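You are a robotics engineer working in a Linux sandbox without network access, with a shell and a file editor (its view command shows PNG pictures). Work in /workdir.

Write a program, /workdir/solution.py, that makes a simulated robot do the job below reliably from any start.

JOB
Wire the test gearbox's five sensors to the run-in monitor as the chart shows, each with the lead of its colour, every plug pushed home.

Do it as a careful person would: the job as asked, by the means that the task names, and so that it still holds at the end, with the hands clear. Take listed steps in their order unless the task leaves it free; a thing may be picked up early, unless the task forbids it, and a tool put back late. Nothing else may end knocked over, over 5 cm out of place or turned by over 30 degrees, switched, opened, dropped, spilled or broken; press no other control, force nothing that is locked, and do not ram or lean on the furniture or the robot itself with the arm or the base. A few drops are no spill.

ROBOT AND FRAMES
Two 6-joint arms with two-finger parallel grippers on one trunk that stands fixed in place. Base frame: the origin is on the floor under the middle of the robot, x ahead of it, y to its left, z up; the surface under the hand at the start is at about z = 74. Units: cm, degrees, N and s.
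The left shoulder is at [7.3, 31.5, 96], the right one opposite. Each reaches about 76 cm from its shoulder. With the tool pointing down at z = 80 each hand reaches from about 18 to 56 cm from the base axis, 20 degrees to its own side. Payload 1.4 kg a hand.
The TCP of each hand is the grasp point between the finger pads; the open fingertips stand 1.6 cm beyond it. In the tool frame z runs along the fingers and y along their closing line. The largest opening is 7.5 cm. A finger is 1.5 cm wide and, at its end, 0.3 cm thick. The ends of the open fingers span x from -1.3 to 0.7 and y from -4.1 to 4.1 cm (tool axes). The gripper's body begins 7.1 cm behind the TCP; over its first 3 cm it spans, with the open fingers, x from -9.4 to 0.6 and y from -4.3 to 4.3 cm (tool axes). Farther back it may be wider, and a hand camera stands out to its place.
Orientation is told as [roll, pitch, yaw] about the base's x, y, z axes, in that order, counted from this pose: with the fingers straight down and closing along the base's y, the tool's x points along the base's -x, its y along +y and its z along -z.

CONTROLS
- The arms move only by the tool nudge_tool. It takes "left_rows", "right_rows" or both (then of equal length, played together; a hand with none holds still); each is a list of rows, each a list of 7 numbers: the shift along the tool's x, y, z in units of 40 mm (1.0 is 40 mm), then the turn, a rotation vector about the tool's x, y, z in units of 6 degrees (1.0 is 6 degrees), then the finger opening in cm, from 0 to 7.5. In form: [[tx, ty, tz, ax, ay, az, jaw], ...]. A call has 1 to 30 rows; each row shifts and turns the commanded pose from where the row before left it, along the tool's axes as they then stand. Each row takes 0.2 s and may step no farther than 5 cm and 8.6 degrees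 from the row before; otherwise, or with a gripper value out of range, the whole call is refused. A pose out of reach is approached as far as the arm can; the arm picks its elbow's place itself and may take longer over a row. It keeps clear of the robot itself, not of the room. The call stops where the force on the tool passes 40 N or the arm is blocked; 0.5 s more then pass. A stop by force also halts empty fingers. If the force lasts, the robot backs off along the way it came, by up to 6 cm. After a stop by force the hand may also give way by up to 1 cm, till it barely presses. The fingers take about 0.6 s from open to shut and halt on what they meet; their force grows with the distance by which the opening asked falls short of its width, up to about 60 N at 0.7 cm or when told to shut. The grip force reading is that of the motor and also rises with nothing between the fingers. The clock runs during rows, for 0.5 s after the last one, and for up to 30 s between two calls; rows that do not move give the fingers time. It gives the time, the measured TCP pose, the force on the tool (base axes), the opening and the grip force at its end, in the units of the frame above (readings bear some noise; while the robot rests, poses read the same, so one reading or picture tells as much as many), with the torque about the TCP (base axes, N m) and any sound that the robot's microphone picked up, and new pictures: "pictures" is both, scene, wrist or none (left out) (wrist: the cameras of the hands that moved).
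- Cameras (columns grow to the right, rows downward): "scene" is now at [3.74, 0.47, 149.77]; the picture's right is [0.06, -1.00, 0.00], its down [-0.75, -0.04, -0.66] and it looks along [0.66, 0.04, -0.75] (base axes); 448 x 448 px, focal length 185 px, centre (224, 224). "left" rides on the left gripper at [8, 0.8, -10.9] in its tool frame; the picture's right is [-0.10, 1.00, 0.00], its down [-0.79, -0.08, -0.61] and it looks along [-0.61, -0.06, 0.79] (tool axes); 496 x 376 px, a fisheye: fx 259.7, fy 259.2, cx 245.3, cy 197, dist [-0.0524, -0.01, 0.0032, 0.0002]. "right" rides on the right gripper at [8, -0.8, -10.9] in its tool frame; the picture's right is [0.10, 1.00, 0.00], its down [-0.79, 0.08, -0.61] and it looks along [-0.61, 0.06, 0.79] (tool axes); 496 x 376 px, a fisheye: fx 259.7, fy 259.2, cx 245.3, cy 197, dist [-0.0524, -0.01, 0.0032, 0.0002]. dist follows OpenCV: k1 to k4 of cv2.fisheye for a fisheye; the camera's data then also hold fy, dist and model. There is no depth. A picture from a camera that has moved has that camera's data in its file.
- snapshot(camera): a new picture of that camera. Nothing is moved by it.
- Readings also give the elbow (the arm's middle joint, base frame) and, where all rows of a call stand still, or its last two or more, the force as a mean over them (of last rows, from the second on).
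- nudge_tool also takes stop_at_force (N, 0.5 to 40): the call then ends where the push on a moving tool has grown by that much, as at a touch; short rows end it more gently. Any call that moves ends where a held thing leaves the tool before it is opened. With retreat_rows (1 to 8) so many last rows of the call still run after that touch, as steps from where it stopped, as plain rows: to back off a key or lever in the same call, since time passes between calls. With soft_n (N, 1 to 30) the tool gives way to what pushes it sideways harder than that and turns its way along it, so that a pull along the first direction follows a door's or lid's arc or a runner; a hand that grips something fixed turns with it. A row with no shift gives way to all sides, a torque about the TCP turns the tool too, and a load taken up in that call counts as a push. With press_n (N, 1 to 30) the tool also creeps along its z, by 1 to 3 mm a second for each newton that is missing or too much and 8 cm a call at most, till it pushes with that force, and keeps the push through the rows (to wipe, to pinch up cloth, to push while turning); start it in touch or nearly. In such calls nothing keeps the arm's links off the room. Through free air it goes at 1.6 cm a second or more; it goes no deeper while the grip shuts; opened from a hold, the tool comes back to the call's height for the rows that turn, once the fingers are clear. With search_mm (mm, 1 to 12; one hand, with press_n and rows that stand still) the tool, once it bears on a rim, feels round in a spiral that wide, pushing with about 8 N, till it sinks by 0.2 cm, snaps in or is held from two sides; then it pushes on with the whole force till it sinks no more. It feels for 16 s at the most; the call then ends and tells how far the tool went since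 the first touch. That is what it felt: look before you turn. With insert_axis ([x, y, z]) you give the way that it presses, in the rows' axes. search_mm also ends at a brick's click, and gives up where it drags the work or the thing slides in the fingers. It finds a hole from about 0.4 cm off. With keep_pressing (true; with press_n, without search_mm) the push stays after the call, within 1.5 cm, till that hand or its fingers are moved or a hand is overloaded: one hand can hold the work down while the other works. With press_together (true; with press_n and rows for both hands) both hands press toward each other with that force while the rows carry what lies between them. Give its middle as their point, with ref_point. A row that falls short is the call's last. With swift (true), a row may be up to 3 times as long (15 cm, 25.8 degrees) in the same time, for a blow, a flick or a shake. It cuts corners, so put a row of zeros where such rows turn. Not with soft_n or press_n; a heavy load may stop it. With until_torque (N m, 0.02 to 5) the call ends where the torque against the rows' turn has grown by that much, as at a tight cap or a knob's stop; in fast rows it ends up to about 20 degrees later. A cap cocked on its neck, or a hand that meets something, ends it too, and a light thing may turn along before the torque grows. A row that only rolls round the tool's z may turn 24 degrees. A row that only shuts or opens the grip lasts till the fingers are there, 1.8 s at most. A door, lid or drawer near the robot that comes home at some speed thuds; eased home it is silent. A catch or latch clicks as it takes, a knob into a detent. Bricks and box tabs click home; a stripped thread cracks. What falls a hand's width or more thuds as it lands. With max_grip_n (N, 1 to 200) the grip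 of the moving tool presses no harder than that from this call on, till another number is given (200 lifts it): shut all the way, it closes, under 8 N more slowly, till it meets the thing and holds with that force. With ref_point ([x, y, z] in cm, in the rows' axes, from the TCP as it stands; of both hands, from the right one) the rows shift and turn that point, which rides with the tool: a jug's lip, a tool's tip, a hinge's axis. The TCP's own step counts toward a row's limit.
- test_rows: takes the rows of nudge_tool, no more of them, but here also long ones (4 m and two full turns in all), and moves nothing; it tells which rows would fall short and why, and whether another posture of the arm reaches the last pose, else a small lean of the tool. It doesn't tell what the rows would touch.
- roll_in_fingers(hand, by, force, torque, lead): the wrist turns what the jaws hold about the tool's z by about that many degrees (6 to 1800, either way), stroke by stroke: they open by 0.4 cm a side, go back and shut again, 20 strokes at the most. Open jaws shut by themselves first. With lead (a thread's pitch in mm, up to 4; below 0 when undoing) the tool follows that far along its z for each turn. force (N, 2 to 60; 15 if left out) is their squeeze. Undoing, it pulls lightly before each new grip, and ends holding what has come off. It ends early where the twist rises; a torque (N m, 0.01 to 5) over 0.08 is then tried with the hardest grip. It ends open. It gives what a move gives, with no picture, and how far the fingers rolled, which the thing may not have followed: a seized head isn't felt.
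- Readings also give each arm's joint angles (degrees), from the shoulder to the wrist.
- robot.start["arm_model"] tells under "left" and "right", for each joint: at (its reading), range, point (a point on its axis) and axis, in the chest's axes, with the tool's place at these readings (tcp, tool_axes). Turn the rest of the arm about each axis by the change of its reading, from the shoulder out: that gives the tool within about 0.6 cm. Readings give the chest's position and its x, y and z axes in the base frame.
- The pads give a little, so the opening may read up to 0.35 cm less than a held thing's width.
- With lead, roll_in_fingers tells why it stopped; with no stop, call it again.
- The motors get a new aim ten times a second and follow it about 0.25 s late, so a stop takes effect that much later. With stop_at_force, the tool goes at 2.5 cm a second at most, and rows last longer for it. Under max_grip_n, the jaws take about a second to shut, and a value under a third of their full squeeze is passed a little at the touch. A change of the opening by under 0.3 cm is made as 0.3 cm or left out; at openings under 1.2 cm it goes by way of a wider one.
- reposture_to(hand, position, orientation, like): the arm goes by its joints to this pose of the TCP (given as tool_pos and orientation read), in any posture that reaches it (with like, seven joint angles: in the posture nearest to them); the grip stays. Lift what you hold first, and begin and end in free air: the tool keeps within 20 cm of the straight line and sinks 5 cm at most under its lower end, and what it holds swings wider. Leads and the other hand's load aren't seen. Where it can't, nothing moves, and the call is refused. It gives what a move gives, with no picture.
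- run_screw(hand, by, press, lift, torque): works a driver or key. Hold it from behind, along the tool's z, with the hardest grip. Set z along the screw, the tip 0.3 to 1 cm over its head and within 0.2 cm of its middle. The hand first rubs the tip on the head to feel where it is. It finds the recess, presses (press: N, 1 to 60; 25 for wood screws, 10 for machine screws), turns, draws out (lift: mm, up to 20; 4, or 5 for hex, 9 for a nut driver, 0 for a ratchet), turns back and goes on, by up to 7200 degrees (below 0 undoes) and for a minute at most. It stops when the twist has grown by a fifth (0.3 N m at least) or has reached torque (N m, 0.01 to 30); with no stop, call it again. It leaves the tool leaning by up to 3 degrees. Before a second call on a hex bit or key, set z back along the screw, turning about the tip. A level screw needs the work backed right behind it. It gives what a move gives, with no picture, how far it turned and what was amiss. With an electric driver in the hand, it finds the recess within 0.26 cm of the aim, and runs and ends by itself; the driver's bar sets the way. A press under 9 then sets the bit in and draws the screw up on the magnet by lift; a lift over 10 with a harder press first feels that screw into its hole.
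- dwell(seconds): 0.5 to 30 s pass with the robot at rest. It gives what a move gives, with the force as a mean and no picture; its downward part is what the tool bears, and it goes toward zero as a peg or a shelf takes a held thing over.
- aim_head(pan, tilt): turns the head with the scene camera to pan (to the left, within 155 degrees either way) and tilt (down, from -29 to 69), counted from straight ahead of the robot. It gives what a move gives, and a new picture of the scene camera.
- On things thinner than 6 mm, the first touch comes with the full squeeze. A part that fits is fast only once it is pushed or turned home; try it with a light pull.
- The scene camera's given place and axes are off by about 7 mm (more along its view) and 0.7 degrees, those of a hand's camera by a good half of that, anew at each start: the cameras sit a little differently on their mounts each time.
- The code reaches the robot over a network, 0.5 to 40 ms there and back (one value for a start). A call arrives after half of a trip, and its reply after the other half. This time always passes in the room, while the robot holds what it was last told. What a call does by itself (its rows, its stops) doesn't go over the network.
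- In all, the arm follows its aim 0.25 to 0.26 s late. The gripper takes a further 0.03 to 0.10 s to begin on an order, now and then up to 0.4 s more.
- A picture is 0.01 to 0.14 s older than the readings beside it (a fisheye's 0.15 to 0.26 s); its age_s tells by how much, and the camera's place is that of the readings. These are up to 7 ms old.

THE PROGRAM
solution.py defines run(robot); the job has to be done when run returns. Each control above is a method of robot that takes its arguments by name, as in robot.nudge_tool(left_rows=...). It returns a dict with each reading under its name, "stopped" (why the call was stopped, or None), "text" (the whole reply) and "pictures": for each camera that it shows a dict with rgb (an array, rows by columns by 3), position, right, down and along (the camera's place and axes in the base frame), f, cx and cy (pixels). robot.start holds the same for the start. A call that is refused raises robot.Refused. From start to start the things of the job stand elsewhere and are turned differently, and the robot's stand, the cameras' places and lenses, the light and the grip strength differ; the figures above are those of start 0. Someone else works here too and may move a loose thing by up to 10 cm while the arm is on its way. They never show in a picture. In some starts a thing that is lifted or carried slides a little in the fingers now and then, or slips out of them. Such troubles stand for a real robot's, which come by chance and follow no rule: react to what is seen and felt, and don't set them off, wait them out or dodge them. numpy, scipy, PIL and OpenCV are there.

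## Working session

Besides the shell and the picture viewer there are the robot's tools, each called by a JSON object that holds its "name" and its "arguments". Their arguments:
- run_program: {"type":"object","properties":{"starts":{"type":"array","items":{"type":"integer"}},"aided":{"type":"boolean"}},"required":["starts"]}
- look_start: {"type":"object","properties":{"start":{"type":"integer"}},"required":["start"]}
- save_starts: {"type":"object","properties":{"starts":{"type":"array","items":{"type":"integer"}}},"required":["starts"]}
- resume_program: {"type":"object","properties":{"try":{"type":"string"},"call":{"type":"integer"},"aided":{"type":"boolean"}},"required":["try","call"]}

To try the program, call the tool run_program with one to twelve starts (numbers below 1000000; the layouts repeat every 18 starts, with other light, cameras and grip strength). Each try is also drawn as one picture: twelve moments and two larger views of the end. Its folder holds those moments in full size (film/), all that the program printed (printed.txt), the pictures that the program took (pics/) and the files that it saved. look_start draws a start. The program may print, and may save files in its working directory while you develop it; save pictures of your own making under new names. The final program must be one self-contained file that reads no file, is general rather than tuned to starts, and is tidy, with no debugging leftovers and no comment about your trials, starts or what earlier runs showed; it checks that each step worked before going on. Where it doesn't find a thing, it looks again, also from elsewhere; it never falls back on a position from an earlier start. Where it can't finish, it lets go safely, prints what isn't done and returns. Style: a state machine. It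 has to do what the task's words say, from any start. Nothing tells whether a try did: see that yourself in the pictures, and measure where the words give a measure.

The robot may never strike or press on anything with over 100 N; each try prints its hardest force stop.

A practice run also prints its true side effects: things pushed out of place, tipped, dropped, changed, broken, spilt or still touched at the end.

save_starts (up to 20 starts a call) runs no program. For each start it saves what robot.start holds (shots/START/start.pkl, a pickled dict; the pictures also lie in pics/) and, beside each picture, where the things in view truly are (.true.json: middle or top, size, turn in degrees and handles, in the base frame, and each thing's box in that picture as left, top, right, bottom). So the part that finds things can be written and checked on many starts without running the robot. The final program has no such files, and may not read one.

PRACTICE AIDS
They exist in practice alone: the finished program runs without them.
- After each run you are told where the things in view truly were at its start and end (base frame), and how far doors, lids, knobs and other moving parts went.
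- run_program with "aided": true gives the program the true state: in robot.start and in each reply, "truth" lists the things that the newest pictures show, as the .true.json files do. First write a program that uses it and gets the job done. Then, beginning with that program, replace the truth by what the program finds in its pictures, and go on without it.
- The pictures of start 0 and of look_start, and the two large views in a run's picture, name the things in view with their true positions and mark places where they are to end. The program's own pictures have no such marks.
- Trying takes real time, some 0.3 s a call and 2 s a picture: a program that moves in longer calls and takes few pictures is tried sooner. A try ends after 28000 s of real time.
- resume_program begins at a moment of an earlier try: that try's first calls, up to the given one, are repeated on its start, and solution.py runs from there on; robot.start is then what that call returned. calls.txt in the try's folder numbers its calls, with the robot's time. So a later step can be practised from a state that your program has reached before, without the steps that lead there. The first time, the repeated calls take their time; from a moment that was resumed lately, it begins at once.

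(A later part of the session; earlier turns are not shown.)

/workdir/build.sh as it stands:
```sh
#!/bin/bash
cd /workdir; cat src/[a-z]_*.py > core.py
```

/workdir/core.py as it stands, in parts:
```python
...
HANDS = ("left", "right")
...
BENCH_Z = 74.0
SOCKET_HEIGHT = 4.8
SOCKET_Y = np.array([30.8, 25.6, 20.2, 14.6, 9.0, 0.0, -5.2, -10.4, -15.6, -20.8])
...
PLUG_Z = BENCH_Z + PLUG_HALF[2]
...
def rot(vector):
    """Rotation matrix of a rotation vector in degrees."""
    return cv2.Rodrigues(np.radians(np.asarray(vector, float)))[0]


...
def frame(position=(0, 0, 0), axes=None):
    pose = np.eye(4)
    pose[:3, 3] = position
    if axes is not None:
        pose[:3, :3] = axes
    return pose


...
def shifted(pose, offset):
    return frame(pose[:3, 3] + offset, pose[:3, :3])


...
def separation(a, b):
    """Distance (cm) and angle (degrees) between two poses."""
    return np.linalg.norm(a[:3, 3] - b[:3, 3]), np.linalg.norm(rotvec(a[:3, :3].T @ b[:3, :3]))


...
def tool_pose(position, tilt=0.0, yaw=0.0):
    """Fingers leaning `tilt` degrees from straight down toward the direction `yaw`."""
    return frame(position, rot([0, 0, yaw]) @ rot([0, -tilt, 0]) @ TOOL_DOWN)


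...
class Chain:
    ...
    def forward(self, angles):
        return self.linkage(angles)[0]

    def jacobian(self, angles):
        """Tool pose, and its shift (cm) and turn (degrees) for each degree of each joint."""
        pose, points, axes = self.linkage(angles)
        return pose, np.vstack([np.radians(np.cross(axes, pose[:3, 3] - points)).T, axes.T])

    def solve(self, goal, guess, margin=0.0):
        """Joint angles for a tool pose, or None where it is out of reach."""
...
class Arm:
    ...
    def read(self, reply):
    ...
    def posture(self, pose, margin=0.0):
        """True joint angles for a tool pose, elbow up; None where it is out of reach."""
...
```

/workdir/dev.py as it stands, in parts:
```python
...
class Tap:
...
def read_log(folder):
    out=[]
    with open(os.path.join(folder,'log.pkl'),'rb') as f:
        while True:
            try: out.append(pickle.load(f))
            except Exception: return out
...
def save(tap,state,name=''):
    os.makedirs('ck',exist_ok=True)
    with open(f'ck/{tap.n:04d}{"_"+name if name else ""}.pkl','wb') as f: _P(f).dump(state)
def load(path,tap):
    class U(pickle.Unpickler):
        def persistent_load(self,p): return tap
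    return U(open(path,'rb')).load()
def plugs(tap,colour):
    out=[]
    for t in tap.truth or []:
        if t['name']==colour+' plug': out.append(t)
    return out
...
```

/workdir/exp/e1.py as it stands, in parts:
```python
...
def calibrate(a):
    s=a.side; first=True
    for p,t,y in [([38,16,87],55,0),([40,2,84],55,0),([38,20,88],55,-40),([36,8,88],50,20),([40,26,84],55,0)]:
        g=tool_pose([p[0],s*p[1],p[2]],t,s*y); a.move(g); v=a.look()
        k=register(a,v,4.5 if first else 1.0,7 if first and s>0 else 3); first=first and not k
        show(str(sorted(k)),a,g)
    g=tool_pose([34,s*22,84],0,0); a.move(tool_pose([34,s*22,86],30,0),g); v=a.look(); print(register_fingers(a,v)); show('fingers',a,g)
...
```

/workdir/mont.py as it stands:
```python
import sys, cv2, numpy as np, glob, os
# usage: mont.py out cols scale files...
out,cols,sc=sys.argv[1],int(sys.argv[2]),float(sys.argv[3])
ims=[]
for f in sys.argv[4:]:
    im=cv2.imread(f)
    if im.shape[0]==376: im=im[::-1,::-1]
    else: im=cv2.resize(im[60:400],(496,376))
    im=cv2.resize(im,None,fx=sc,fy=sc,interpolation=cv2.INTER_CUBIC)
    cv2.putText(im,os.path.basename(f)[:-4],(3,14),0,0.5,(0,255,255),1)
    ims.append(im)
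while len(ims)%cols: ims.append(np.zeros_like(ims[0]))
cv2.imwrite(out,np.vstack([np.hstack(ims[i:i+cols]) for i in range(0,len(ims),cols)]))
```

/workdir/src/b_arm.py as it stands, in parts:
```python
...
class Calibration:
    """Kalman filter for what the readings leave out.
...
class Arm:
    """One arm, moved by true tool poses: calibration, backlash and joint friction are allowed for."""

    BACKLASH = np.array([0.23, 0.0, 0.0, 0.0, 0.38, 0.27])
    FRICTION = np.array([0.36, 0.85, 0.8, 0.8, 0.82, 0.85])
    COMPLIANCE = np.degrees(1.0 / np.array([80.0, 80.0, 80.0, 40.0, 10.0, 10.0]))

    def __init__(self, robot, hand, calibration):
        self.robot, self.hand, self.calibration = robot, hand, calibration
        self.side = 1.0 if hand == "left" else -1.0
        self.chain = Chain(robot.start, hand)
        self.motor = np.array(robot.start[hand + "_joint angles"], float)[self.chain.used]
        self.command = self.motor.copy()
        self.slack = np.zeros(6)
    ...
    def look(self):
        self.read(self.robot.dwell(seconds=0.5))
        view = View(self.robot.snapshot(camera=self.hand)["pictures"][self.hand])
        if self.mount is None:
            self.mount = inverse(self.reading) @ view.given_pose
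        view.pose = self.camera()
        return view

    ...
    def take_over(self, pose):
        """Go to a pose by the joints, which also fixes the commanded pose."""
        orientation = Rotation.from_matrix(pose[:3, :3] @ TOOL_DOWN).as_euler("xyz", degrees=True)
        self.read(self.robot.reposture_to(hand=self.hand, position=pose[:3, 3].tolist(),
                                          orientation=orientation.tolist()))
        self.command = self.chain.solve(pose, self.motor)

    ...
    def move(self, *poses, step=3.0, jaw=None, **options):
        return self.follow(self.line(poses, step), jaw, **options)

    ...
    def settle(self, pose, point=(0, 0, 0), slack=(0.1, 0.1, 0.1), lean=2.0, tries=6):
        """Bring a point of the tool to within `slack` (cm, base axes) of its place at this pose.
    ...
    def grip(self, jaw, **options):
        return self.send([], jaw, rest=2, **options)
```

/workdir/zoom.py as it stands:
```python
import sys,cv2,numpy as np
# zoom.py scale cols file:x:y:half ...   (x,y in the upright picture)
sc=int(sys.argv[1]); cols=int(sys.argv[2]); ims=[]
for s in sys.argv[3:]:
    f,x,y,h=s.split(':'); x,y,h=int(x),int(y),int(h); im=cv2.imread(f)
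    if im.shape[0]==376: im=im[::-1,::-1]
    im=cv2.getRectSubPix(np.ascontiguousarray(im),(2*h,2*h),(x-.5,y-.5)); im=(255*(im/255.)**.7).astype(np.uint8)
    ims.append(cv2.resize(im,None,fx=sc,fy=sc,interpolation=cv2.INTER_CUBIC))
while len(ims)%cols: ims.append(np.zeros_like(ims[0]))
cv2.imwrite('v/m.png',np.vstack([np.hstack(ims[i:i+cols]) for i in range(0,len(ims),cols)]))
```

{"name": "resume_program", "arguments": {"try": "011_start0", "call": 147, "aided": true}}

```text
start 0: the program ran to its end; ended at 194 s after 21 calls; force stops 1, the hardest at 40 N; side effects: rig green lead b is still touched; picture: runs/017_start0/film.png
truly, at the start (base frame, cm): yellow lead middle [55.6, -32.2, 74.3]; yellow plug middle [37.6, -28.8, 74.7], turned -81.0 degrees; yellow plug middle [38.4, -33.5, 74.7], turned -81.0 degrees; red lead middle [65.4, 47.9, 74.3]; red plug middle [47.8, 51.6, 74.7], turned -94.0 degrees; red plug middle [47.4, 46.8, 74.7], turned -94.0 degrees; blue lead middle [52.2, -49.5, 74.3]; blue plug middle [35.9, -41.8, 74.7], turned -108.0 degrees; blue plug middle [34.4, -46.4, 74.7], turned -108.0 degrees; green lead middle [52.2, 36.1, 74.3]; green plug middle [35.5, 40.1, 74.7], turned -109.0 degrees; green plug middle [33.9, 35.6, 74.7], turned -109.0 degrees; white lead middle [54.3, 56.7, 74.3]; white plug middle [36.5, 59.9, 74.7], turned -92.0 degrees; white plug middle [36.3, 55.1, 74.7], turned -92.0 degrees
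truly, at the end (base frame, cm): yellow lead middle [55.6, -32.2, 74.3]; yellow plug middle [37.6, -28.8, 74.7], turned -81.0 degrees; yellow plug middle [38.4, -33.5, 74.7], turned -81.0 degrees; red lead middle [65.4, 47.9, 74.3]; red plug middle [47.8, 51.6, 74.7], turned -94.0 degrees; red plug middle [47.4, 46.8, 74.7], turned -94.0 degrees; blue lead middle [52.2, -49.5, 74.3]; blue plug middle [35.9, -41.8, 74.7], turned -108.0 degrees; blue plug middle [34.4, -46.4, 74.7], turned -108.0 degrees; green lead middle [28.1, -2.3, 59.8]; green plug middle [45.7, -2.6, 79.0], turned -101.0 degrees; white lead middle [54.3, 56.7, 74.3]; white plug middle [36.5, 59.9, 74.7], turned -92.0 degrees; white plug middle [36.3, 55.1, 74.7], turned -92.0 degrees
12 160.6 [41.92 -3.25 80.2 ] [ 2.93  2.1  -1.78] [-14.1   5.1   8.3] [][45.2, -2.9, 79.0] 87
20 165.2 [42.19 -3.14 80.4 ] [ 5.62  4.69 -3.31] [-22.9   7.1  14. ] [][45.2, -2.9, 79.1] 86
30 169.7 [42.67 -2.6  79.19] [ 8.65 13.36 -6.42] [-30.2   8.1  16.3] [][45.3, -2.6, 78.4] 100
30 173.1 [42.34 -2.65 79.71] [ 9.92 18.07 -8.67] [-1.   0.4  0.1] ['stops so far: 1, the hardest at 40 N', 'stopped in row 10 (left hand): the force on the tool passed its limit at 40 N (the readings are from after the stop); the commanded pose is now the measured one'][45.3, -2.6, 78.6] 97
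30 192.3 [42.98 -2.75 80.37] [11.75 24.28 -8.62] [-13.6   6.    8. ] ['the left tool went since the first touch: [0.15, -0.07, 0.51]', 'stops so far: 1, the hardest at 40 N'][45.7, -2.6, 79.0] 90
```

```bash
cd /workdir; python3 zoom.py 4 4 $(for f in $(ls runs/016_start0/pics/*right.png | tail -5 | head -3) $(ls runs/017_start0/pics/*right.png | tail -5); do echo $f:240:185:50; done)
```

```text
(no output)
```

View /workdir/v/m.png

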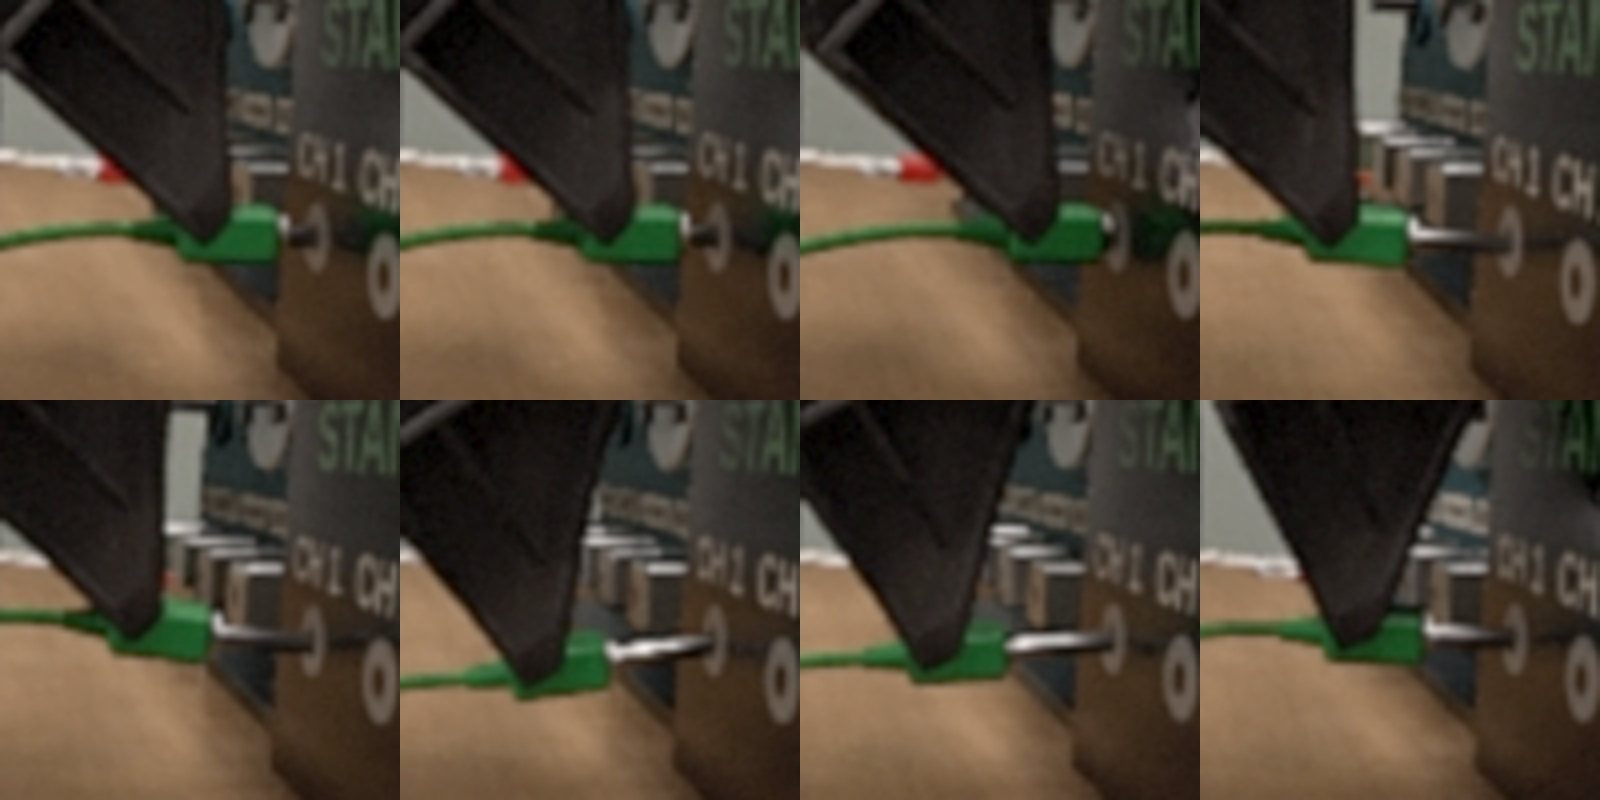

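```bash
cd /workdir; cat > an2.py <<'E'
from core import *
from dev import *
import types
X=[];Y=[]
for run,ck in (('012','011_start0/ck/0147'),('013','012_start0/ck/0185'),('014','011_start0/ck/0147'),('016','011_start0/ck/0147')):
  L=read_log(f'runs/{run}_start0'); A=load(f'runs/{ck}.pkl',None); a=A['left']; cmd=a.chain.forward(a.command)
  for n,name,kw,r in L[1:]:
    if isinstance(r,str) or 'left_tool_pos' not in r: continue
    for row in kw.get('left_rows',[]): cmd=cmd@frame(np.array(row[:3])*4,rot(np.array(row[3:6])*6))
    a.read(r); q=a.chain.solve(cmd,a.motor); J=a.chain.jacobian(a.motor)[1]
    if r['stopped']:
        print(run,n,'stopped, lag',q-a.motor,separation(cmd,a.reading),len(kw['left_rows']),r['left_contact_force']); cmd=a.reading.copy(); continue
    F=np.array(r.get('left_mean force',a.force))
    tau=-(np.degrees(J[:3]).T/100@F+J[3:].T@np.array(r['left_ft_torque']))
    X.append(np.radians(q-a.motor)); Y.append(tau)
    if separation(cmd,a.reading)[0]>6: print(run,n,name,q-a.motor,separation(cmd,a.reading),tau,F)
X=np.array(X);Y=np.array(Y)
for j in range(6): p=np.polyfit(X[:,j],Y[:,j],1); print(j,p,np.std(np.polyval(p,X[:,j])-Y[:,j]),np.ptp(Y[:,j]))
A=np.c_[X,np.ones(len(X))]; W=np.linalg.lstsq(A,Y,rcond=None)[0]; print(W.T, (A@W-Y).std(0))
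E
python3 an2.py
```

```text
013 189 nudge_tool [ -4.08  -1.85  -2.01 -12.41  12.04   0.84] (np.float64(10.205836507088353), np.float64(22.749497406856353)) [-5.56 -1.71 -2.89 -1.75  1.94  0.05] [-13.12  -2.81  -0.7 ]
013 190 dwell [ -4.07  -1.84  -2.01 -12.4   12.05   0.81] (np.float64(10.199082721160485), np.float64(22.712353457907763)) [-5.95 -1.62 -2.82 -1.73  2.03  0.  ] [-13.72  -3.4   -0.5 ]
013 192 stopped, lag [ -6.41  -2.51  -3.55 -16.58  16.8    0.89] (np.float64(14.768533115981546), np.float64(32.017365286096926)) 6 [-0.9, 0.3, 2.7]
013 195 stopped, lag [ -8.26  -2.94  -5.69 -19.47  20.9    0.43] (np.float64(18.711050757251005), np.float64(39.72801917964796)) 9 [-2.0, -2.0, 1.8]
013 198 nudge_tool [-2.84 -1.24 -1.83 -8.84  9.44  0.13] (np.float64(7.626072589457985), np.float64(16.650387130732344)) [-4.69 -2.52 -2.9  -1.56  1.8   0.05] [-10.3   -2.86  -3.16]
013 199 dwell [-2.83 -1.27 -1.8  -8.83  9.43  0.14] (np.float64(7.6188194109776015), np.float64(16.650387130732344)) [-4.82 -2.07 -2.84 -1.57  1.74  0.02] [-11.29  -2.44  -2.01]
013 210 nudge_tool [ 3.03  0.98  2.66  5.22 -4.11  0.43] (np.float64(6.009963954346631), np.float64(10.622146518438909)) [ 2.37  2.17  2.79  1.34 -0.71  0.01] [ 7.9  -0.62  2.89]
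013 211 dwell [ 3.03  0.98  2.66  5.22 -4.11  0.43] (np.float64(6.009963954346631), np.float64(10.622146518438909)) [ 2.63  1.91  2.7   1.32 -0.7   0.02] [ 8.57 -0.45  2.29]
013 213 nudge_tool [ 3.79  1.33  2.92  7.8  -6.46  0.43] (np.float64(7.926418038892471), np.float64(14.81235092199965)) [ 3.41  3.19  3.75  1.69 -0.99  0.06] [10.6  -0.21  4.89]
013 214 dwell [ 3.77  1.36  2.86  7.86 -6.51  0.44] (np.float64(7.917441367698488), np.float64(14.81235092199965)) [ 3.59  3.1   3.79  1.73 -1.    0.08] [11.2  -0.19  4.58]
013 216 nudge_tool [ 4.66  1.7   3.53  9.84 -8.54  0.45] (np.float64(9.89628584466289), np.float64(18.71469576596639)) [ 5.    3.5   4.31  2.03 -1.51  0.07] [13.97  0.89  4.96]
013 217 dwell [ 4.66  1.69  3.54  9.84 -8.56  0.42] (np.float64(9.897095269457798), np.float64(18.760027258613146)) [ 5.33  3.15  4.17  2.01 -1.54  0.06] [14.71  1.11  4.07]
014 172 nudge_tool [-2.6  -0.13 -3.12 -5.8   6.89 -0.17] (np.float64(6.21699577245215), np.float64(12.531192968193405)) [-2.81 -2.69 -3.24 -1.67  1.14  0.08] [-8.5   0.17 -3.51]
014 173 dwell [-2.58 -0.17 -3.08 -5.79  6.86 -0.19] (np.float64(6.201487705437977), np.float64(12.47450814696539)) [-2.85 -2.75 -3.41 -1.75  1.11  0.09] [-8.97  0.44 -3.49]
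014 175 nudge_tool [-2.69 -0.09 -3.24 -5.8   6.75 -0.37] (np.float64(6.287155149335839), np.float64(12.442265241848135)) [-2.96 -2.64 -3.76 -1.94  1.06  0.06] [-10.51   1.46  -2.9 ]
014 176 dwell [-2.68 -0.09 -3.23 -5.8   6.75 -0.37] (np.float64(6.279360831115009), np.float64(12.442265241848135)) [-2.83 -2.48 -3.64 -1.9   0.97  0.1 ] [-10.26   1.62  -2.57]
014 184 nudge_tool [-3.01 -1.44 -2.43 -7.39  8.6   0.46] (np.float64(7.574969998107472), np.float64(15.897751067668446)) [-3.35 -3.29 -3.38 -1.71  1.5   0.15] [-8.33 -1.09 -4.91]
014 185 dwell [-3.   -1.45 -2.41 -7.39  8.6   0.47] (np.float64(7.562139533801793), np.float64(15.897751067668446)) [-3.44 -3.28 -3.51 -1.78  1.51  0.15] [-8.9  -0.81 -4.75]
014 187 nudge_tool [-3.04 -1.17 -2.9  -7.47  8.67 -0.45] (np.float64(7.788763887579762), np.float64(15.671483674863255)) [-3.68 -3.51 -4.04 -2.03  1.47  0.12] [-10.49  -0.18  -4.83]
014 188 dwell [-3.04 -1.18 -2.89 -7.47  8.67 -0.45] (np.float64(7.783065903586637), np.float64(15.671483674863255)) [-3.39 -3.5  -4.03 -2.    1.38  0.09] [-10.14   0.24  -4.92]
014 196 nudge_tool [ -4.33  -1.54  -3.94 -10.14  11.19  -0.6 ] (np.float64(10.503486141390608), np.float64(21.044513439089105)) [-5.15 -4.31 -5.13 -2.52  1.9   0.06] [-14.58  -0.57  -5.97]
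014 197 dwell [ -4.33  -1.56  -3.87 -10.23  11.19  -0.61] (np.float64(10.503486141390608), np.float64(21.044513439089105)) [-5.42 -3.89 -5.29 -2.68  1.83  0.12] [-16.27   0.27  -4.59]
014 199 nudge_tool [ -5.14  -0.98  -4.51 -11.7   10.49  -1.2 ] (np.float64(11.210284978821294), np.float64(21.825510916182974)) [-6.31 -3.38 -5.69 -3.    1.78  0.05] [-20.18   0.8   -2.73]
014 200 dwell [ -5.14  -0.98  -4.51 -11.68  10.52  -1.11] (np.float64(11.210284978821294), np.float64(21.88087571967547)) [-6.52 -3.04 -5.67 -3.05  1.81  0.07] [-21.02   1.09  -1.77]
014 208 nudge_tool [ -5.1   -1.93  -4.95 -12.17  14.53  -0.17] (np.float64(12.905321996985851), np.float64(26.49708253200254)) [-6.66 -5.17 -6.23 -3.08  2.41  0.08] [-18.32  -1.22  -7.09]
014 209 dwell [ -5.09  -1.93  -4.92 -12.23  14.56  -0.14] (np.float64(12.898569298344492), np.float64(26.556762385265074)) [-6.72 -4.8  -6.27 -3.15  2.29  0.08] [-19.36  -0.61  -6.  ]
014 211 nudge_tool [ -6.42  -1.08  -5.6  -15.2   13.28  -1.21] (np.float64(14.052317246039953), np.float64(27.922329056014462)) [-8.32 -4.27 -7.43 -3.87  2.19  0.1 ] [-26.83   1.26  -3.46]
014 212 dwell [ -6.42  -1.07  -5.57 -15.27  13.28  -1.22] (np.float64(14.052317246039953), np.float64(27.922329056014462)) [-8.59 -4.02 -7.35 -3.86  2.29  0.11] [-27.43   1.21  -2.84]
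016 161 nudge_tool [-2.95 -0.23 -3.14 -6.34  6.96 -0.3 ] (np.float64(6.6235496296657494), np.float64(13.19843439185627)) [-3.31 -2.42 -3.28 -1.72  1.2   0.07] [-9.93  0.12 -2.68]
016 162 dwell [-2.44 -0.62 -2.8  -5.6   7.28 -0.33] (np.float64(6.275072617071962), np.float64(12.638549675872042)) [-3.12 -2.84 -3.42 -1.76  1.26  0.09] [-9.13  0.02 -3.64]
016 164 nudge_tool [-2.7  -0.16 -3.11 -5.99  7.07 -0.62] (np.float64(6.375464041589145), np.float64(12.66332534705197)) [-2.89 -2.54 -3.67 -1.9   1.    0.08] [-10.3    1.49  -2.63]
016 165 dwell [-2.69 -0.16 -3.1  -5.99  7.07 -0.62] (np.float64(6.367779914527162), np.float64(12.66332534705197)) [-3.21 -2.56 -3.8  -1.98  1.07  0.13] [-11.08   1.44  -2.53]
016 167 nudge_tool [-3.14  0.37 -3.29 -7.23  6.68 -0.69] (np.float64(6.665130801584864), np.float64(13.21619338438038)) [-3.4  -1.63 -3.9  -2.15  0.85  0.11] [-13.69   3.01   0.14]
016 168 dwell [-3.13  0.34 -3.24 -7.25  6.68 -0.69] (np.float64(6.657074169593873), np.float64(13.21619338438038)) [-3.94 -1.65 -3.92 -2.16  0.98  0.12] [-14.5    2.32   0.1 ]
016 170 nudge_tool [-3.25  0.76 -3.08 -8.11  6.56 -0.69] (np.float64(6.5836695383035675), np.float64(13.376419845735125)) [-3.82 -0.99 -3.96 -2.29  0.78  0.15] [-15.77   3.71   2.01]
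016 171 dwell [-3.25  0.76 -3.07 -8.13  6.55 -0.67] (np.float64(6.5836695383035675), np.float64(13.413904179760694)) [-3.92 -1.19 -3.99 -2.29  0.83  0.16] [-15.62   3.31   1.53]
016 173 nudge_tool [-3.08  0.69 -3.46 -7.84  6.69 -0.47] (np.float64(6.698816403296627), np.float64(13.733208621186284)) [-3.78 -1.44 -4.11 -2.27  0.83  0.17] [-15.3    3.59   0.75]
016 174 dwell [-3.08  0.67 -3.39 -7.94  6.69 -0.48] (np.float64(6.698816403296627), np.float64(13.733208621186284)) [-4.   -1.24 -4.01 -2.27  0.88  0.18] [-15.65   3.36   1.27]
016 176 nudge_tool [ -4.54  -0.41  -3.66 -10.95   8.99  -0.56] (np.float64(9.54939308109219), np.float64(19.255525531391193)) [-5.88 -2.17 -4.57 -2.5   1.55  0.02] [-18.53   0.54  -0.59]
016 177 dwell [ -4.54  -0.42  -3.64 -10.95   8.99  -0.48] (np.float64(9.541756000394221), np.float64(19.294261756673276)) [-6.17 -2.08 -4.64 -2.56  1.62  0.04] [-19.28   0.53  -0.24]
016 179 nudge_tool [ -4.66   0.03  -3.73 -11.46   8.9   -0.49] (np.float64(9.499527953102252), np.float64(19.427562783156347)) [-6.08 -1.93 -4.83 -2.69  1.52  0.05] [-20.08   1.41   0.37]
016 180 dwell [ -4.65   0.03  -3.73 -11.46   8.9   -0.48] (np.float64(9.490054518649922), np.float64(19.427562783156347)) [-6.02 -1.89 -4.79 -2.69  1.47  0.05] [-19.99   1.38   0.47]
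016 182 nudge_tool [ -5.89  -0.71  -4.73 -13.94  11.41  -0.56] (np.float64(12.336194956161997), np.float64(24.877076955827516)) [-7.45 -3.   -5.67 -3.11  2.07  0.06] [-22.45  -0.15  -1.46]
016 183 dwell [ -5.88  -0.72  -4.71 -13.93  11.41  -0.55] (np.float64(12.321423966777768), np.float64(24.877076955827516)) [-7.54 -3.02 -5.71 -3.14  2.09  0.09] [-22.61  -0.17  -1.44]
016 185 nudge_tool [ -6.     0.    -4.84 -14.74  11.29  -0.69] (np.float64(12.192955608580792), np.float64(24.962639807983425)) [-7.49 -2.17 -5.53 -3.17  1.87  0.16] [-23.64   0.85   0.79]
016 186 dwell [ -5.98  -0.01  -4.79 -14.78  11.3   -0.68] (np.float64(12.186767150905405), np.float64(24.962639807983425)) [-7.58 -2.33 -5.71 -3.23  1.92  0.11] [-24.08   0.92   0.48]
016 188 stopped, lag [ -7.21  -1.28  -5.36 -16.72  14.96  -0.4 ] (np.float64(15.222985795406576), np.float64(31.123084067331362)) 5 [-2.6, 0.9, 0.7]
0 [64.37 -0.3 ] 0.6302162995787789 13.92515182091343
1 [76.72 -0.95] 1.2302586817609946 8.847918287068776
2 [65.91 -0.25] 0.42669605871354727 11.735477201585805
3 [12.84 -0.19] 0.38947972489324917 5.895797719410975
4 [ 9.93 -0.07] 0.11156976911564935 3.9494024921041926
5 [0.21 0.06] 0.05489764928514549 0.27863434427926015
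[[ -9.09  25.99  16.99  35.93  14.3    3.43  -0.45]
 [ 22.66  34.04  29.65 -24.51 -19.24   1.84  -0.05]
 [  1.86  18.1   53.51   5.71   3.55   3.65  -0.43]
 [ -7.19   2.06  27.1   10.72   5.23   0.19  -0.22]
 [  3.37  -9.5   -2.19  -3.88   5.17  -0.65   0.03]
 [  2.     1.34  -2.49   0.45   0.89   1.11   0.03]] [0.36 0.38 0.3  0.15 0.09 0.04]
```

```bash
cd /workdir; cat > an2.py <<'E'
from core import *
from dev import *
K=np.array([80,80,80,10,10,10.])
for run,ck in (('012','011_start0/ck/0147'),('013','012_start0/ck/0185'),('016','011_start0/ck/0147')):
  L=read_log(f'runs/{run}_start0'); A=load(f'runs/{ck}.pkl',None); a=A['left']; cmd=a.chain.forward(a.command)
  for n,name,kw,r in L[1:]:
    if isinstance(r,str) or 'left_tool_pos' not in r: continue
    for row in kw.get('left_rows',[]): cmd=cmd@frame(np.array(row[:3])*4,rot(np.array(row[3:6])*6))
    a.read(r); q=a.chain.solve(cmd,a.motor); J=a.chain.jacobian(a.motor)[1]
    if r['stopped']: cmd=a.reading.copy(); continue
    if name!='dwell': continue
    Js=np.vstack([np.degrees(J[:3])/100,J[3:]])
    w=-np.linalg.solve(Js.T,K*np.radians(q-a.motor))
    F=np.r_[r.get('left_mean force',a.force),r['left_ft_torque']]
    print(run,n,w,F,'dlag',np.degrees(-Js.T@F/K)-(q-a.motor))
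E
python3 an2.py
```

```text
012 152 [ 0.84 -1.59  2.27  0.33  0.67 -0.  ] [-0.42  0.37  0.5  -0.02  0.05 -0.1 ] dlag [ 0.14 -0.37 -0.51  0.07 -1.1  -0.75]
012 154 [ 0.9  -1.51  2.25  0.32  0.68 -0.01] [-0.56 -0.19  0.7   0.    0.04 -0.1 ] dlag [-0.06 -0.27 -0.37  0.53 -0.8  -0.81]
012 158 [-6.75  5.37  3.01 -0.95 -0.85 -0.52] [-3.03  2.25  0.4  -0.03 -0.03  0.03] dlag [ 0.46 -1.23 -0.22 -3.21 -0.19  1.31]
012 162 [-10.93   7.89   3.94  -1.31  -1.56  -0.89] [-6.04  2.7   2.76 -0.05 -0.15  0.07] dlag [ 0.46 -0.95  0.23 -3.28 -0.05  0.83]
012 166 [-13.42   9.59   5.17  -1.58  -1.76  -1.05] [-8.87  3.24  4.3  -0.06 -0.32  0.14] dlag [ 0.2  -0.93  0.29 -3.56 -0.62  0.74]
012 170 [-19.93  12.83   7.45  -2.07  -2.56  -1.34] [-12.72   4.52   5.79   0.    -0.44   0.19] dlag [ 0.55 -1.46  0.31 -5.09 -0.54  1.31]
012 174 [-24.77  14.55   9.7   -2.29  -2.98  -1.45] [-16.74   4.94   8.74  -0.01  -0.48   0.33] dlag [ 0.56 -1.34  0.55 -5.02 -0.27  0.8 ]
012 178 [-27.26  13.31  11.94  -1.99  -2.77  -1.05] [-20.29   5.86  11.21   0.02  -0.47   0.45] dlag [ 0.68 -1.29  0.23 -5.54 -0.35  1.04]
012 182 [-32.34  16.    13.78  -2.47  -3.4   -1.28] [-23.29   5.74  13.3    0.04  -0.56   0.51] dlag [ 0.62 -1.33  0.62 -5.2   0.08  1.06]
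012 184 [-31.79  15.46  13.69  -2.36  -3.29  -1.23] [-22.96   5.84  13.19   0.02  -0.57   0.5 ] dlag [ 0.69 -1.28  0.58 -4.97 -0.12  0.93]
013 187 [-0.06 -8.64  0.33  1.49  2.32  0.86] [-6.49 -3.1   2.1   0.08  0.58 -0.05] dlag [-0.66  1.25 -0.17  4.03 -0.3  -1.3 ]
013 190 [-10.92  -6.34  -1.38   0.79   1.43   0.34] [-13.72  -3.4   -0.5    0.04   0.53  -0.13] dlag [-0.19  0.68 -0.01  2.48 -0.41 -0.79]
013 193 [ 0.66 -1.52 -0.01  0.27  0.24  0.22] [-1.7  -0.2   0.42  0.    0.1   0.02] dlag [-0.35  0.08 -0.34 -0.95  1.06 -0.07]
013 196 [ 0.29 -1.62 -0.12  0.27  0.18  0.23] [-1.85 -0.29  0.54  0.02  0.05 -0.05] dlag [-0.34  0.16 -0.27 -0.77  1.1   0.3 ]
013 199 [-9.39 -1.9  -1.2  -0.01  0.72 -0.13] [-11.29  -2.44  -2.01  -0.02   0.38  -0.16] dlag [-0.61 -0.21 -0.23 -0.19  0.56 -0.05]
013 202 [ 5.21 -3.36  1.25  0.63  1.61  0.4 ] [-0.77 -0.78  1.67  0.01  0.2  -0.11] dlag [-1.08  0.48 -0.41  1.48 -0.38 -0.07]
013 205 [ 8.62 -4.78  1.78  0.95  1.78  0.65] [ 2.18 -0.9   1.92  0.05  0.24 -0.12] dlag [-1.04  0.45 -0.59  1.54  0.25  0.05]
013 208 [12.51 -5.48  2.42  1.17  2.04  0.84] [ 5.18 -0.56  1.85  0.05  0.19 -0.08] dlag [-1.09  0.32 -0.83  1.61  0.24 -0.02]
013 211 [15.9  -5.14  2.92  1.18  2.12  0.81] [ 8.57 -0.45  2.29  0.01  0.16 -0.08] dlag [-1.14  0.39 -0.73  2.35  0.11 -0.29]
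013 214 [17.03 -2.65  2.91  0.77  1.5   0.53] [11.2  -0.19  4.58  0.05  0.33 -0.11] dlag [-1.2   0.86 -0.15  2.03  0.8   0.  ]
013 217 [20.89 -3.35  3.56  0.98  1.76  0.71] [14.71  1.11  4.07  0.01  0.23 -0.04] dlag [-0.84  0.57 -0.56  1.68 -0.28 -0.08]
016 153 [-6.27  0.98  0.01 -0.25  0.06 -0.39] [-3.4  -1.27 -2.65  0.05  0.21 -0.06] dlag [ 0.33 -0.74  0.1   0.53 -0.27 -0.43]
016 156 [-11.53   4.84  -0.35  -1.04  -0.78  -0.99] [-6.   -0.05 -3.48  0.09  0.29 -0.09] dlag [ 0.66 -1.36  0.08 -2.61 -0.52  0.58]
016 159 [-14.25   7.8    0.22  -1.57  -1.31  -1.36] [-7.75  0.58 -2.56  0.02  0.25 -0.05] dlag [ 0.55 -1.46  0.29 -3.53 -0.48  0.62]
016 162 [-15.27   8.47  -1.55  -1.86  -1.52  -1.59] [-9.13  0.02 -3.64 -0.03  0.32 -0.11] dlag [ 0.21 -1.42  0.34 -4.5  -0.08  0.84]
016 165 [-18.54  11.01  -0.08  -2.26  -1.91  -1.82] [-11.08   1.44  -2.53  -0.05   0.16  -0.1 ] dlag [ 0.39 -1.67  0.39 -5.34 -0.94  1.37]
016 168 [-21.65  11.88   2.09  -2.29  -2.    -1.77] [-14.5    2.32   0.1   -0.07   0.04  -0.04] dlag [ 0.31 -1.53  0.43 -5.14 -1.06  1.35]
016 171 [-22.27  11.5    4.04  -2.12  -1.68  -1.59] [-15.62   3.31   1.53  -0.06   0.02  -0.03] dlag [ 0.44 -1.61  0.21 -5.01 -1.77  1.58]
016 174 [-23.04  13.86   3.26  -2.56  -2.09  -2.  ] [-15.65   3.36   1.27  -0.1   -0.05  -0.11] dlag [ 0.22 -1.56  0.52 -5.06 -1.66  1.53]
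016 177 [-24.32   7.56   0.99  -1.59  -1.6   -1.24] [-19.28   0.53  -0.24  -0.07   0.04  -0.02] dlag [ 0.12 -1.07  0.32 -3.74  0.28  0.72]
016 180 [-26.14   9.05   2.66  -1.78  -1.66  -1.37] [-19.99   1.38   0.47  -0.07   0.01   0.03] dlag [ 0.34 -1.38  0.3  -3.93 -0.47  0.74]
016 183 [-31.11   9.28   0.59  -1.98  -2.15  -1.58] [-22.61  -0.17  -1.44  -0.01   0.14  -0.05] dlag [ 0.48 -1.45  0.62 -4.06  0.57  1.1 ]
016 186 [-33.6   11.34   3.29  -2.24  -2.14  -1.71] [-24.08   0.92   0.48  -0.03   0.09  -0.03] dlag [ 0.56 -1.66  0.71 -3.76 -0.32  1.33]
016 189 [-0.03 -0.62 -0.03  0.1   0.05  0.1 ] [-2.23  0.21  0.15 -0.04 -0.14 -0.1 ] dlag [-0.44 -0.   -0.32 -0.9   0.87  0.33]
016 192 [7.97 0.44 2.77 0.04 0.62 0.15] [ 5.44  0.85  1.8  -0.02 -0.18 -0.1 ] dlag [-0.67 -0.15 -0.31  0.39 -0.46  0.81]
016 195 [11.14 -2.6   2.37  0.59  1.25  0.53] [ 6.85 -0.14  0.82 -0.03 -0.14 -0.13] dlag [-0.83 -0.07 -0.54  1.59  0.12  0.38]
```

```bash
cd /workdir; cat > an2.py <<'E'
from core import *
from dev import *
from scipy.optimize import least_squares as LS
D=[]
for run,ck in (('012','011_start0/ck/0147'),('013','012_start0/ck/0185'),('014','011_start0/ck/0147'),('016','011_start0/ck/0147')):
  L=read_log(f'runs/{run}_start0'); A=load(f'runs/{ck}.pkl',None); a=A['left']; cmd=a.chain.forward(a.command)
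  for n,name,kw,r in L[1:]:
    if isinstance(r,str) or 'left_tool_pos' not in r: continue
    for row in kw.get('left_rows',[]): cmd=cmd@frame(np.array(row[:3])*4,rot(np.array(row[3:6])*6))
    a.read(r); q=a.chain.solve(cmd,a.motor); J=a.chain.jacobian(a.motor)[1]
    if r['stopped']: cmd=a.reading.copy(); continue
    if name!='dwell': continue
    Js=np.vstack([np.degrees(J[:3])/100,J[3:]])
    D.append((Js,np.radians(q-a.motor),np.r_[r.get('left_mean force',a.force),r['left_ft_torque']],run,n))
def res(p):
    out=[]
    for J,lag,F,*_ in D:
        w=-np.linalg.solve(J@J.T+np.diag([p[6]]*3+[p[7]]*3)**2,J@(p[:6]*lag+p[8:14]))
        out.append((w-F)*[1,1,1,15,15,15])
    return np.r_[np.ravel(out),p[8:14]]
f=LS(res,[80,80,80,10,10,10,.05,.05,0,0,0,0,0,0]); print(np.round(f.x,3).tolist(), res(f.x)[:-6].reshape(-1,6).std(0))
E
python3 an2.py
```

```text
[74.921, 64.279, 47.318, 9.553, 11.355, 8.618, 0.038, 1.023, -0.09, -0.805, -0.646, -0.416, -0.099, 0.06] [1.59 1.25 2.32 1.46 2.02 1.31]
```

```bash
cd /workdir; sed -i 's/^SOCKET_HEIGHT = 4.8/SOCKET_HEIGHT = 5.0/' src/a_geom.py; sed -i 's/\[80.0, 80.0, 80.0, 40.0, 10.0, 10.0\]/[80.0, 80.0, 80.0, 10.0, 10.0, 10.0]/' src/b_arm.py; ./build.sh
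cat >> dev.py <<'E'
def notes(a): return [l for l in a.reply['text'].split('\n') if not l.startswith(('left','right','time','chest','head','stops so'))]
E
cat > exp/e11.py <<'E'
from core import *
from dev import *
from e1 import calibrate
def run(robot):
    r=Tap(robot); cal=Calibration(); cal.values[-3:]=[48.5,-1,0]; A={h:Arm(r,h,cal) for h in HANDS}
    for a in A.values(): a.take_over(tool_pose([33,a.side*38,93],20,0))
    for a in A.values():
        calibrate(a); a.move(tool_pose([33,a.side*38,90],10,0))
    save(r,A); a=A['left']; b=A['right']
    c=np.array([33.9,35.6,PLUG_Z])-1.6*rot([0,0,161])[:,0]
    g=tool_pose([c[0],c[1]-.4,75.7],0,-19)
    a.move(shifted(g,[0,0,4]),jaw=4.0); a.move(g,step=1); a.settle(g); a.look(); a.grip(0); a.look()
    r.aim_head(pan=15,tilt=55); b.move(tool_pose([30,-25,100],30,40),tool_pose([36,-24,98],40,80))
    for p,t,y in (([46,38,100],15,0),([44,30,108],15,20),([40,15,108],10,60),([38,0,100],0,75),([38,-5,85],0,75)):
        g=tool_pose(p,t,y); a.move(g); b.look(); r.snapshot(camera='scene'); print(p,[t['centre'] for t in plugs(r,'green')])
    g=tool_pose([38,-5,75.8],0,75); a.move(g); a.grip(3.5); a.move(shifted(g,[0,0,8])); a.look(); b.look(); r.snapshot(camera='scene'); print(plugs(r,'green'))
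    save(r,A)
E
sed -i 's/from e[0-9]* /from e11 /' solution.py
```

```text
(no output)
```

{"name": "run_program", "arguments": {"starts": [0], "aided": true}}

```text
start 0: the program crashed; ended at 66 s after 53 calls; force stops 0; side effects: rig green lead b is still touched; picture: runs/018_start0/film.png
truly, at the start (base frame, cm): yellow lead middle [55.6, -32.2, 74.3]; yellow plug middle [37.6, -28.8, 74.7], turned -81.0 degrees; yellow plug middle [38.4, -33.5, 74.7], turned -81.0 degrees; red lead middle [65.4, 47.9, 74.3]; red plug middle [47.8, 51.6, 74.7], turned -94.0 degrees; red plug middle [47.4, 46.8, 74.7], turned -94.0 degrees; blue lead middle [52.2, -49.5, 74.3]; blue plug middle [35.9, -41.8, 74.7], turned -108.0 degrees; blue plug middle [34.4, -46.4, 74.7], turned -108.0 degrees; green lead middle [52.2, 36.1, 74.3]; green plug middle [35.5, 40.1, 74.7], turned -109.0 degrees; green plug middle [33.9, 35.6, 74.7], turned -109.0 degrees; white lead middle [54.3, 56.7, 74.3]; white plug middle [36.5, 59.9, 74.7], turned -92.0 degrees; white plug middle [36.3, 55.1, 74.7], turned -92.0 degrees
truly, at the end (base frame, cm): yellow lead middle [55.6, -32.2, 74.3]; yellow plug middle [37.6, -28.8, 74.7], turned -81.0 degrees; yellow plug middle [38.4, -33.5, 74.7], turned -81.0 degrees; red lead middle [65.4, 47.9, 74.3]; red plug middle [47.8, 51.6, 74.7], turned -94.0 degrees; red plug middle [47.4, 46.8, 74.7], turned -94.0 degrees; blue lead middle [52.2, -49.5, 74.3]; blue plug middle [35.9, -41.8, 74.7], turned -108.0 degrees; blue plug middle [34.4, -46.4, 74.7], turned -108.0 degrees; green lead middle [55.1, 39.6, 83.3]; green plug middle [35.5, 40.1, 74.7], turned -108.0 degrees; green plug middle [44.5, 37.8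, 98.8], turned -90.0 degrees; white lead middle [54.3, 56.7, 74.3]; white plug middle [36.3, 55.1, 74.7], turned -92.0 degrees; ear defenders middle [84.0, 52.0, 78.1], turned -80.0 degrees
5 [0, 1, 2, 3, 4, 5, 6, 7] pos [37.98 16.35 87.02] w 7.5 F [0.6 0.4 1.9] err [-0.02  0.35  0.02] [ 2.02 -0.13 -0.99]
8 [0, 1, 2, 3, 4, 5, 6, 7, 8, 9] pos [39.61  1.86 84.12] w 7.5 F [-0.4  2.2  0.5] err [-0.39 -0.14  0.12] [ 0.23  1.42 -1.97]
11 [0, 1, 2, 3, 4] pos [37.67 20.21 87.79] w 7.5 F [-1.1  0.1 -2.2] err [-0.33  0.21 -0.21] [0.09 0.24 0.37]
14 [0, 1, 2, 3, 4, 5, 6, 7] pos [36.01  7.93 87.72] w 7.5 F [-0.4  2.7 -0.3] err [ 0.01 -0.07 -0.28] [-0.51 -0.16  0.03]
17 [0, 1, 2, 3, 4] pos [39.74 25.82 83.74] w 7.5 F [-0.4 -0.3  2.1] err [-0.26 -0.18 -0.26] [-0.    0.57 -0.25]
True
20 fingers pos [33.94 22.36 84.07] w 7.5 F [-3.7  0.2  0.6] err [-0.06  0.36  0.07] [ 0.29 -0.21 -0.18]
24 [3, 4, 5, 6, 7, 8, 9] pos [ 37.35 -16.42  86.02] w 7.5 F [ 0.3 -0.2  1.2] err [-0.65 -0.42 -0.98] [ 0.78  2.48 -0.71]
27 [1, 2, 3, 4, 5, 6, 7, 8, 9] pos [39.89 -2.43 84.15] w 7.5 F [-1.  -2.8  1.8] err [-0.11 -0.43  0.15] [-0.18  1.09 -0.13]
30 [6, 7, 8, 9] pos [ 37.81 -20.63  87.75] w 7.5 F [ 0.2  1.  -3.2] err [-0.19 -0.63 -0.25] [ 0.17  1.19 -1.02]
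33 [2, 3, 4, 5, 6, 7, 8, 9] pos [35.94 -8.06 87.69] w 7.5 F [-1.6 -3.4 -0.5] err [-0.06 -0.06 -0.31] [ 0.   -0.34  0.07]
36 [5, 6, 7, 8, 9] pos [ 39.77 -26.18  83.72] w 7.5 F [-0.7  1.   2.4] err [-0.23 -0.18 -0.28] [0.04 0.9  0.03]
True
39 fingers pos [ 33.94 -22.21  84.04] w 7.5 F [-2.3 -1.1 -0.7] err [-0.06 -0.21  0.04] [-0.39  0.16  0.49]
[46, 38, 100] [[35.5, 40.1, 74.7], [44.5, 37.8, 98.8]]
Traceback (most recent call last):
  File "/workdir/exp/e11.py", line 15, in run
    g=tool_pose(p,t,y); a.move(g); b.look(); r.snapshot(camera='scene'); print(p,[t['centre'] for t in plugs(r,'green')])
                        ~~~~~~^^^
  File "/workdir/core.py", line 414, in move
    return self.follow(self.line(poses, step), jaw, **options)
                       ~~~~~~~~~^^^^^^^^^^^^^
  File "/workdir/core.py", line 408, in line
    raise OutOfReach
core.OutOfReach
```

```bash
cd /workdir; python3 mont.py v/m.png 4 0.9 $(ls runs/018_start0/pics/*right.png | tail -6) $(ls runs/018_start0/pics/*scene.png | tail -1) $(ls runs/018_start0/pics/*left.png | tail -1); ls runs/018_start0/ck
```

```text
0040.pkl
```

View /workdir/v/m.png

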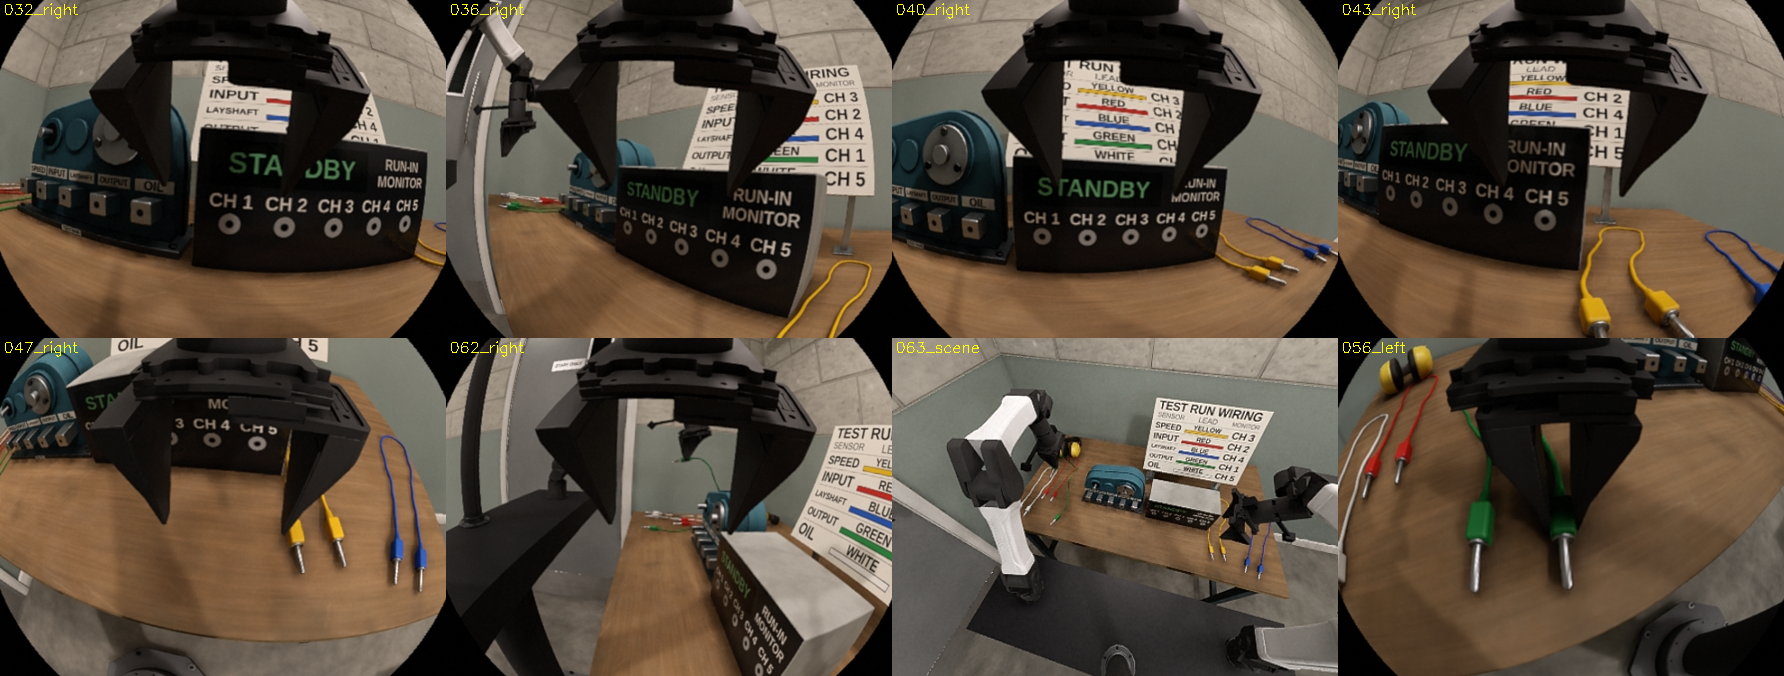

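```bash
cd /workdir; cat > an3.py <<'E'
from core import *
from dev import *
import time
A=load('runs/018_start0/ck/0040.pkl',None); a=A['left']; a.calibration.values[:36]=0
def ok(p,m=3): return a.posture(p,m) is not None
print('max z, by y (rows) and tilt/yaw')
for y in (50,30,10,-5,-15):
    print(y,[[max([z for z in range(76,135,3) if ok(tool_pose([x,y,z],t,yw))],default=0) for t,yw in((0,0),(0,70),(25,0),(25,60),(50,0),(50,60))] for x in (38,46)])
print('forward grasp headings / reverse tool yaws')
def rng(l):
    return (min(l),max(l)) if l else None
for y in (60,50,40,30,20,10,0,-10,-15,-20):
    f=[h for h in range(-180,181,5) if ok(tool_pose([38,y,75.4],50,h))]
    g=[[h for h in range(-180,181,5) if ok(tool_pose([38,y,75.8],t,h))] for t in (0,25)]
    print(y,rng(f),len(f),rng(g[0]),len(g[0]),rng(g[1]),len(g[1]))
print('insertion: least y by roll')
for roll in (0,15,30,45,60):
    out=[]
    for x in (46.5,48,49.5):
        ys=[y for y in np.arange(0,-30,-1.) if ok(frame([x-2.5,y,79],rot([-roll,0,0]))@tool_pose([0,0,.7],50,0))]
        out.append(min(ys))
    print(roll,out,a.posture(frame([47,min(ys),79],rot([-roll,0,0]))@tool_pose([0,0,.7],50,0)))
E
time python3 an3.py
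```

```text
max z, by y (rows) and tilt/yaw
50 [[97, 97, 109, 109, 121, 121], [88, 91, 106, 103, 118, 118]]
30 [[100, 100, 112, 106, 124, 109], [94, 97, 109, 103, 121, 109]]
10 [[97, 100, 109, 97, 121, 91], [88, 94, 106, 94, 118, 91]]
-5 [[85, 94, 100, 85, 112, 0], [0, 82, 94, 0, 109, 0]]
-15 [[0, 0, 85, 0, 100, 0], [0, 0, 0, 0, 94, 0]]
forward grasp headings / reverse tool yaws
60 (-50, 135) 38 (-75, 160) 48 (-65, 150) 44
50 (-60, 120) 37 (-85, 150) 48 (-75, 140) 44
40 (-70, 105) 36 (-100, 135) 48 (-90, 125) 44
30 (-85, 85) 35 (-120, 120) 49 (-105, 105) 43
20 (-105, 70) 36 (-135, 100) 48 (-125, 90) 44
10 (-120, 60) 37 (-150, 85) 48 (-140, 75) 44
0 (-135, 50) 38 (-160, 75) 48 (-150, 65) 44
-10 (-140, 35) 36 (-170, 65) 23 (-155, 55) 43
-15 (-130, 20) 31 None 0 (-125, 15) 29
-20 (-120, 5) 26 None 0 (-75, -40) 8
insertion: least y by roll
0 [np.float64(-19.0), np.float64(-19.0), np.float64(-18.0)] [ 57.07  79.27  26.66  41.13 130.02  44.79]
15 [np.float64(-24.0), np.float64(-24.0), np.float64(-23.0)] [ 57.71  80.94  25.93  31.6  123.96  51.52]
30 [np.float64(-29.0), np.float64(-28.0), np.float64(-27.0)] [ 57.94  79.57  34.03  15.74 118.59  58.43]
45 [np.float64(-29.0), np.float64(-29.0), np.float64(-29.0)] [ 57.38  76.54  48.23  -5.04 113.59  65.42]
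60 [np.float64(-29.0), np.float64(-29.0), np.float64(-29.0)] [ 56.08  75.52  61.18 -26.82 108.97  72.84]
real	0m11.250s
user	0m11.373s
sys	0m0.044s
```

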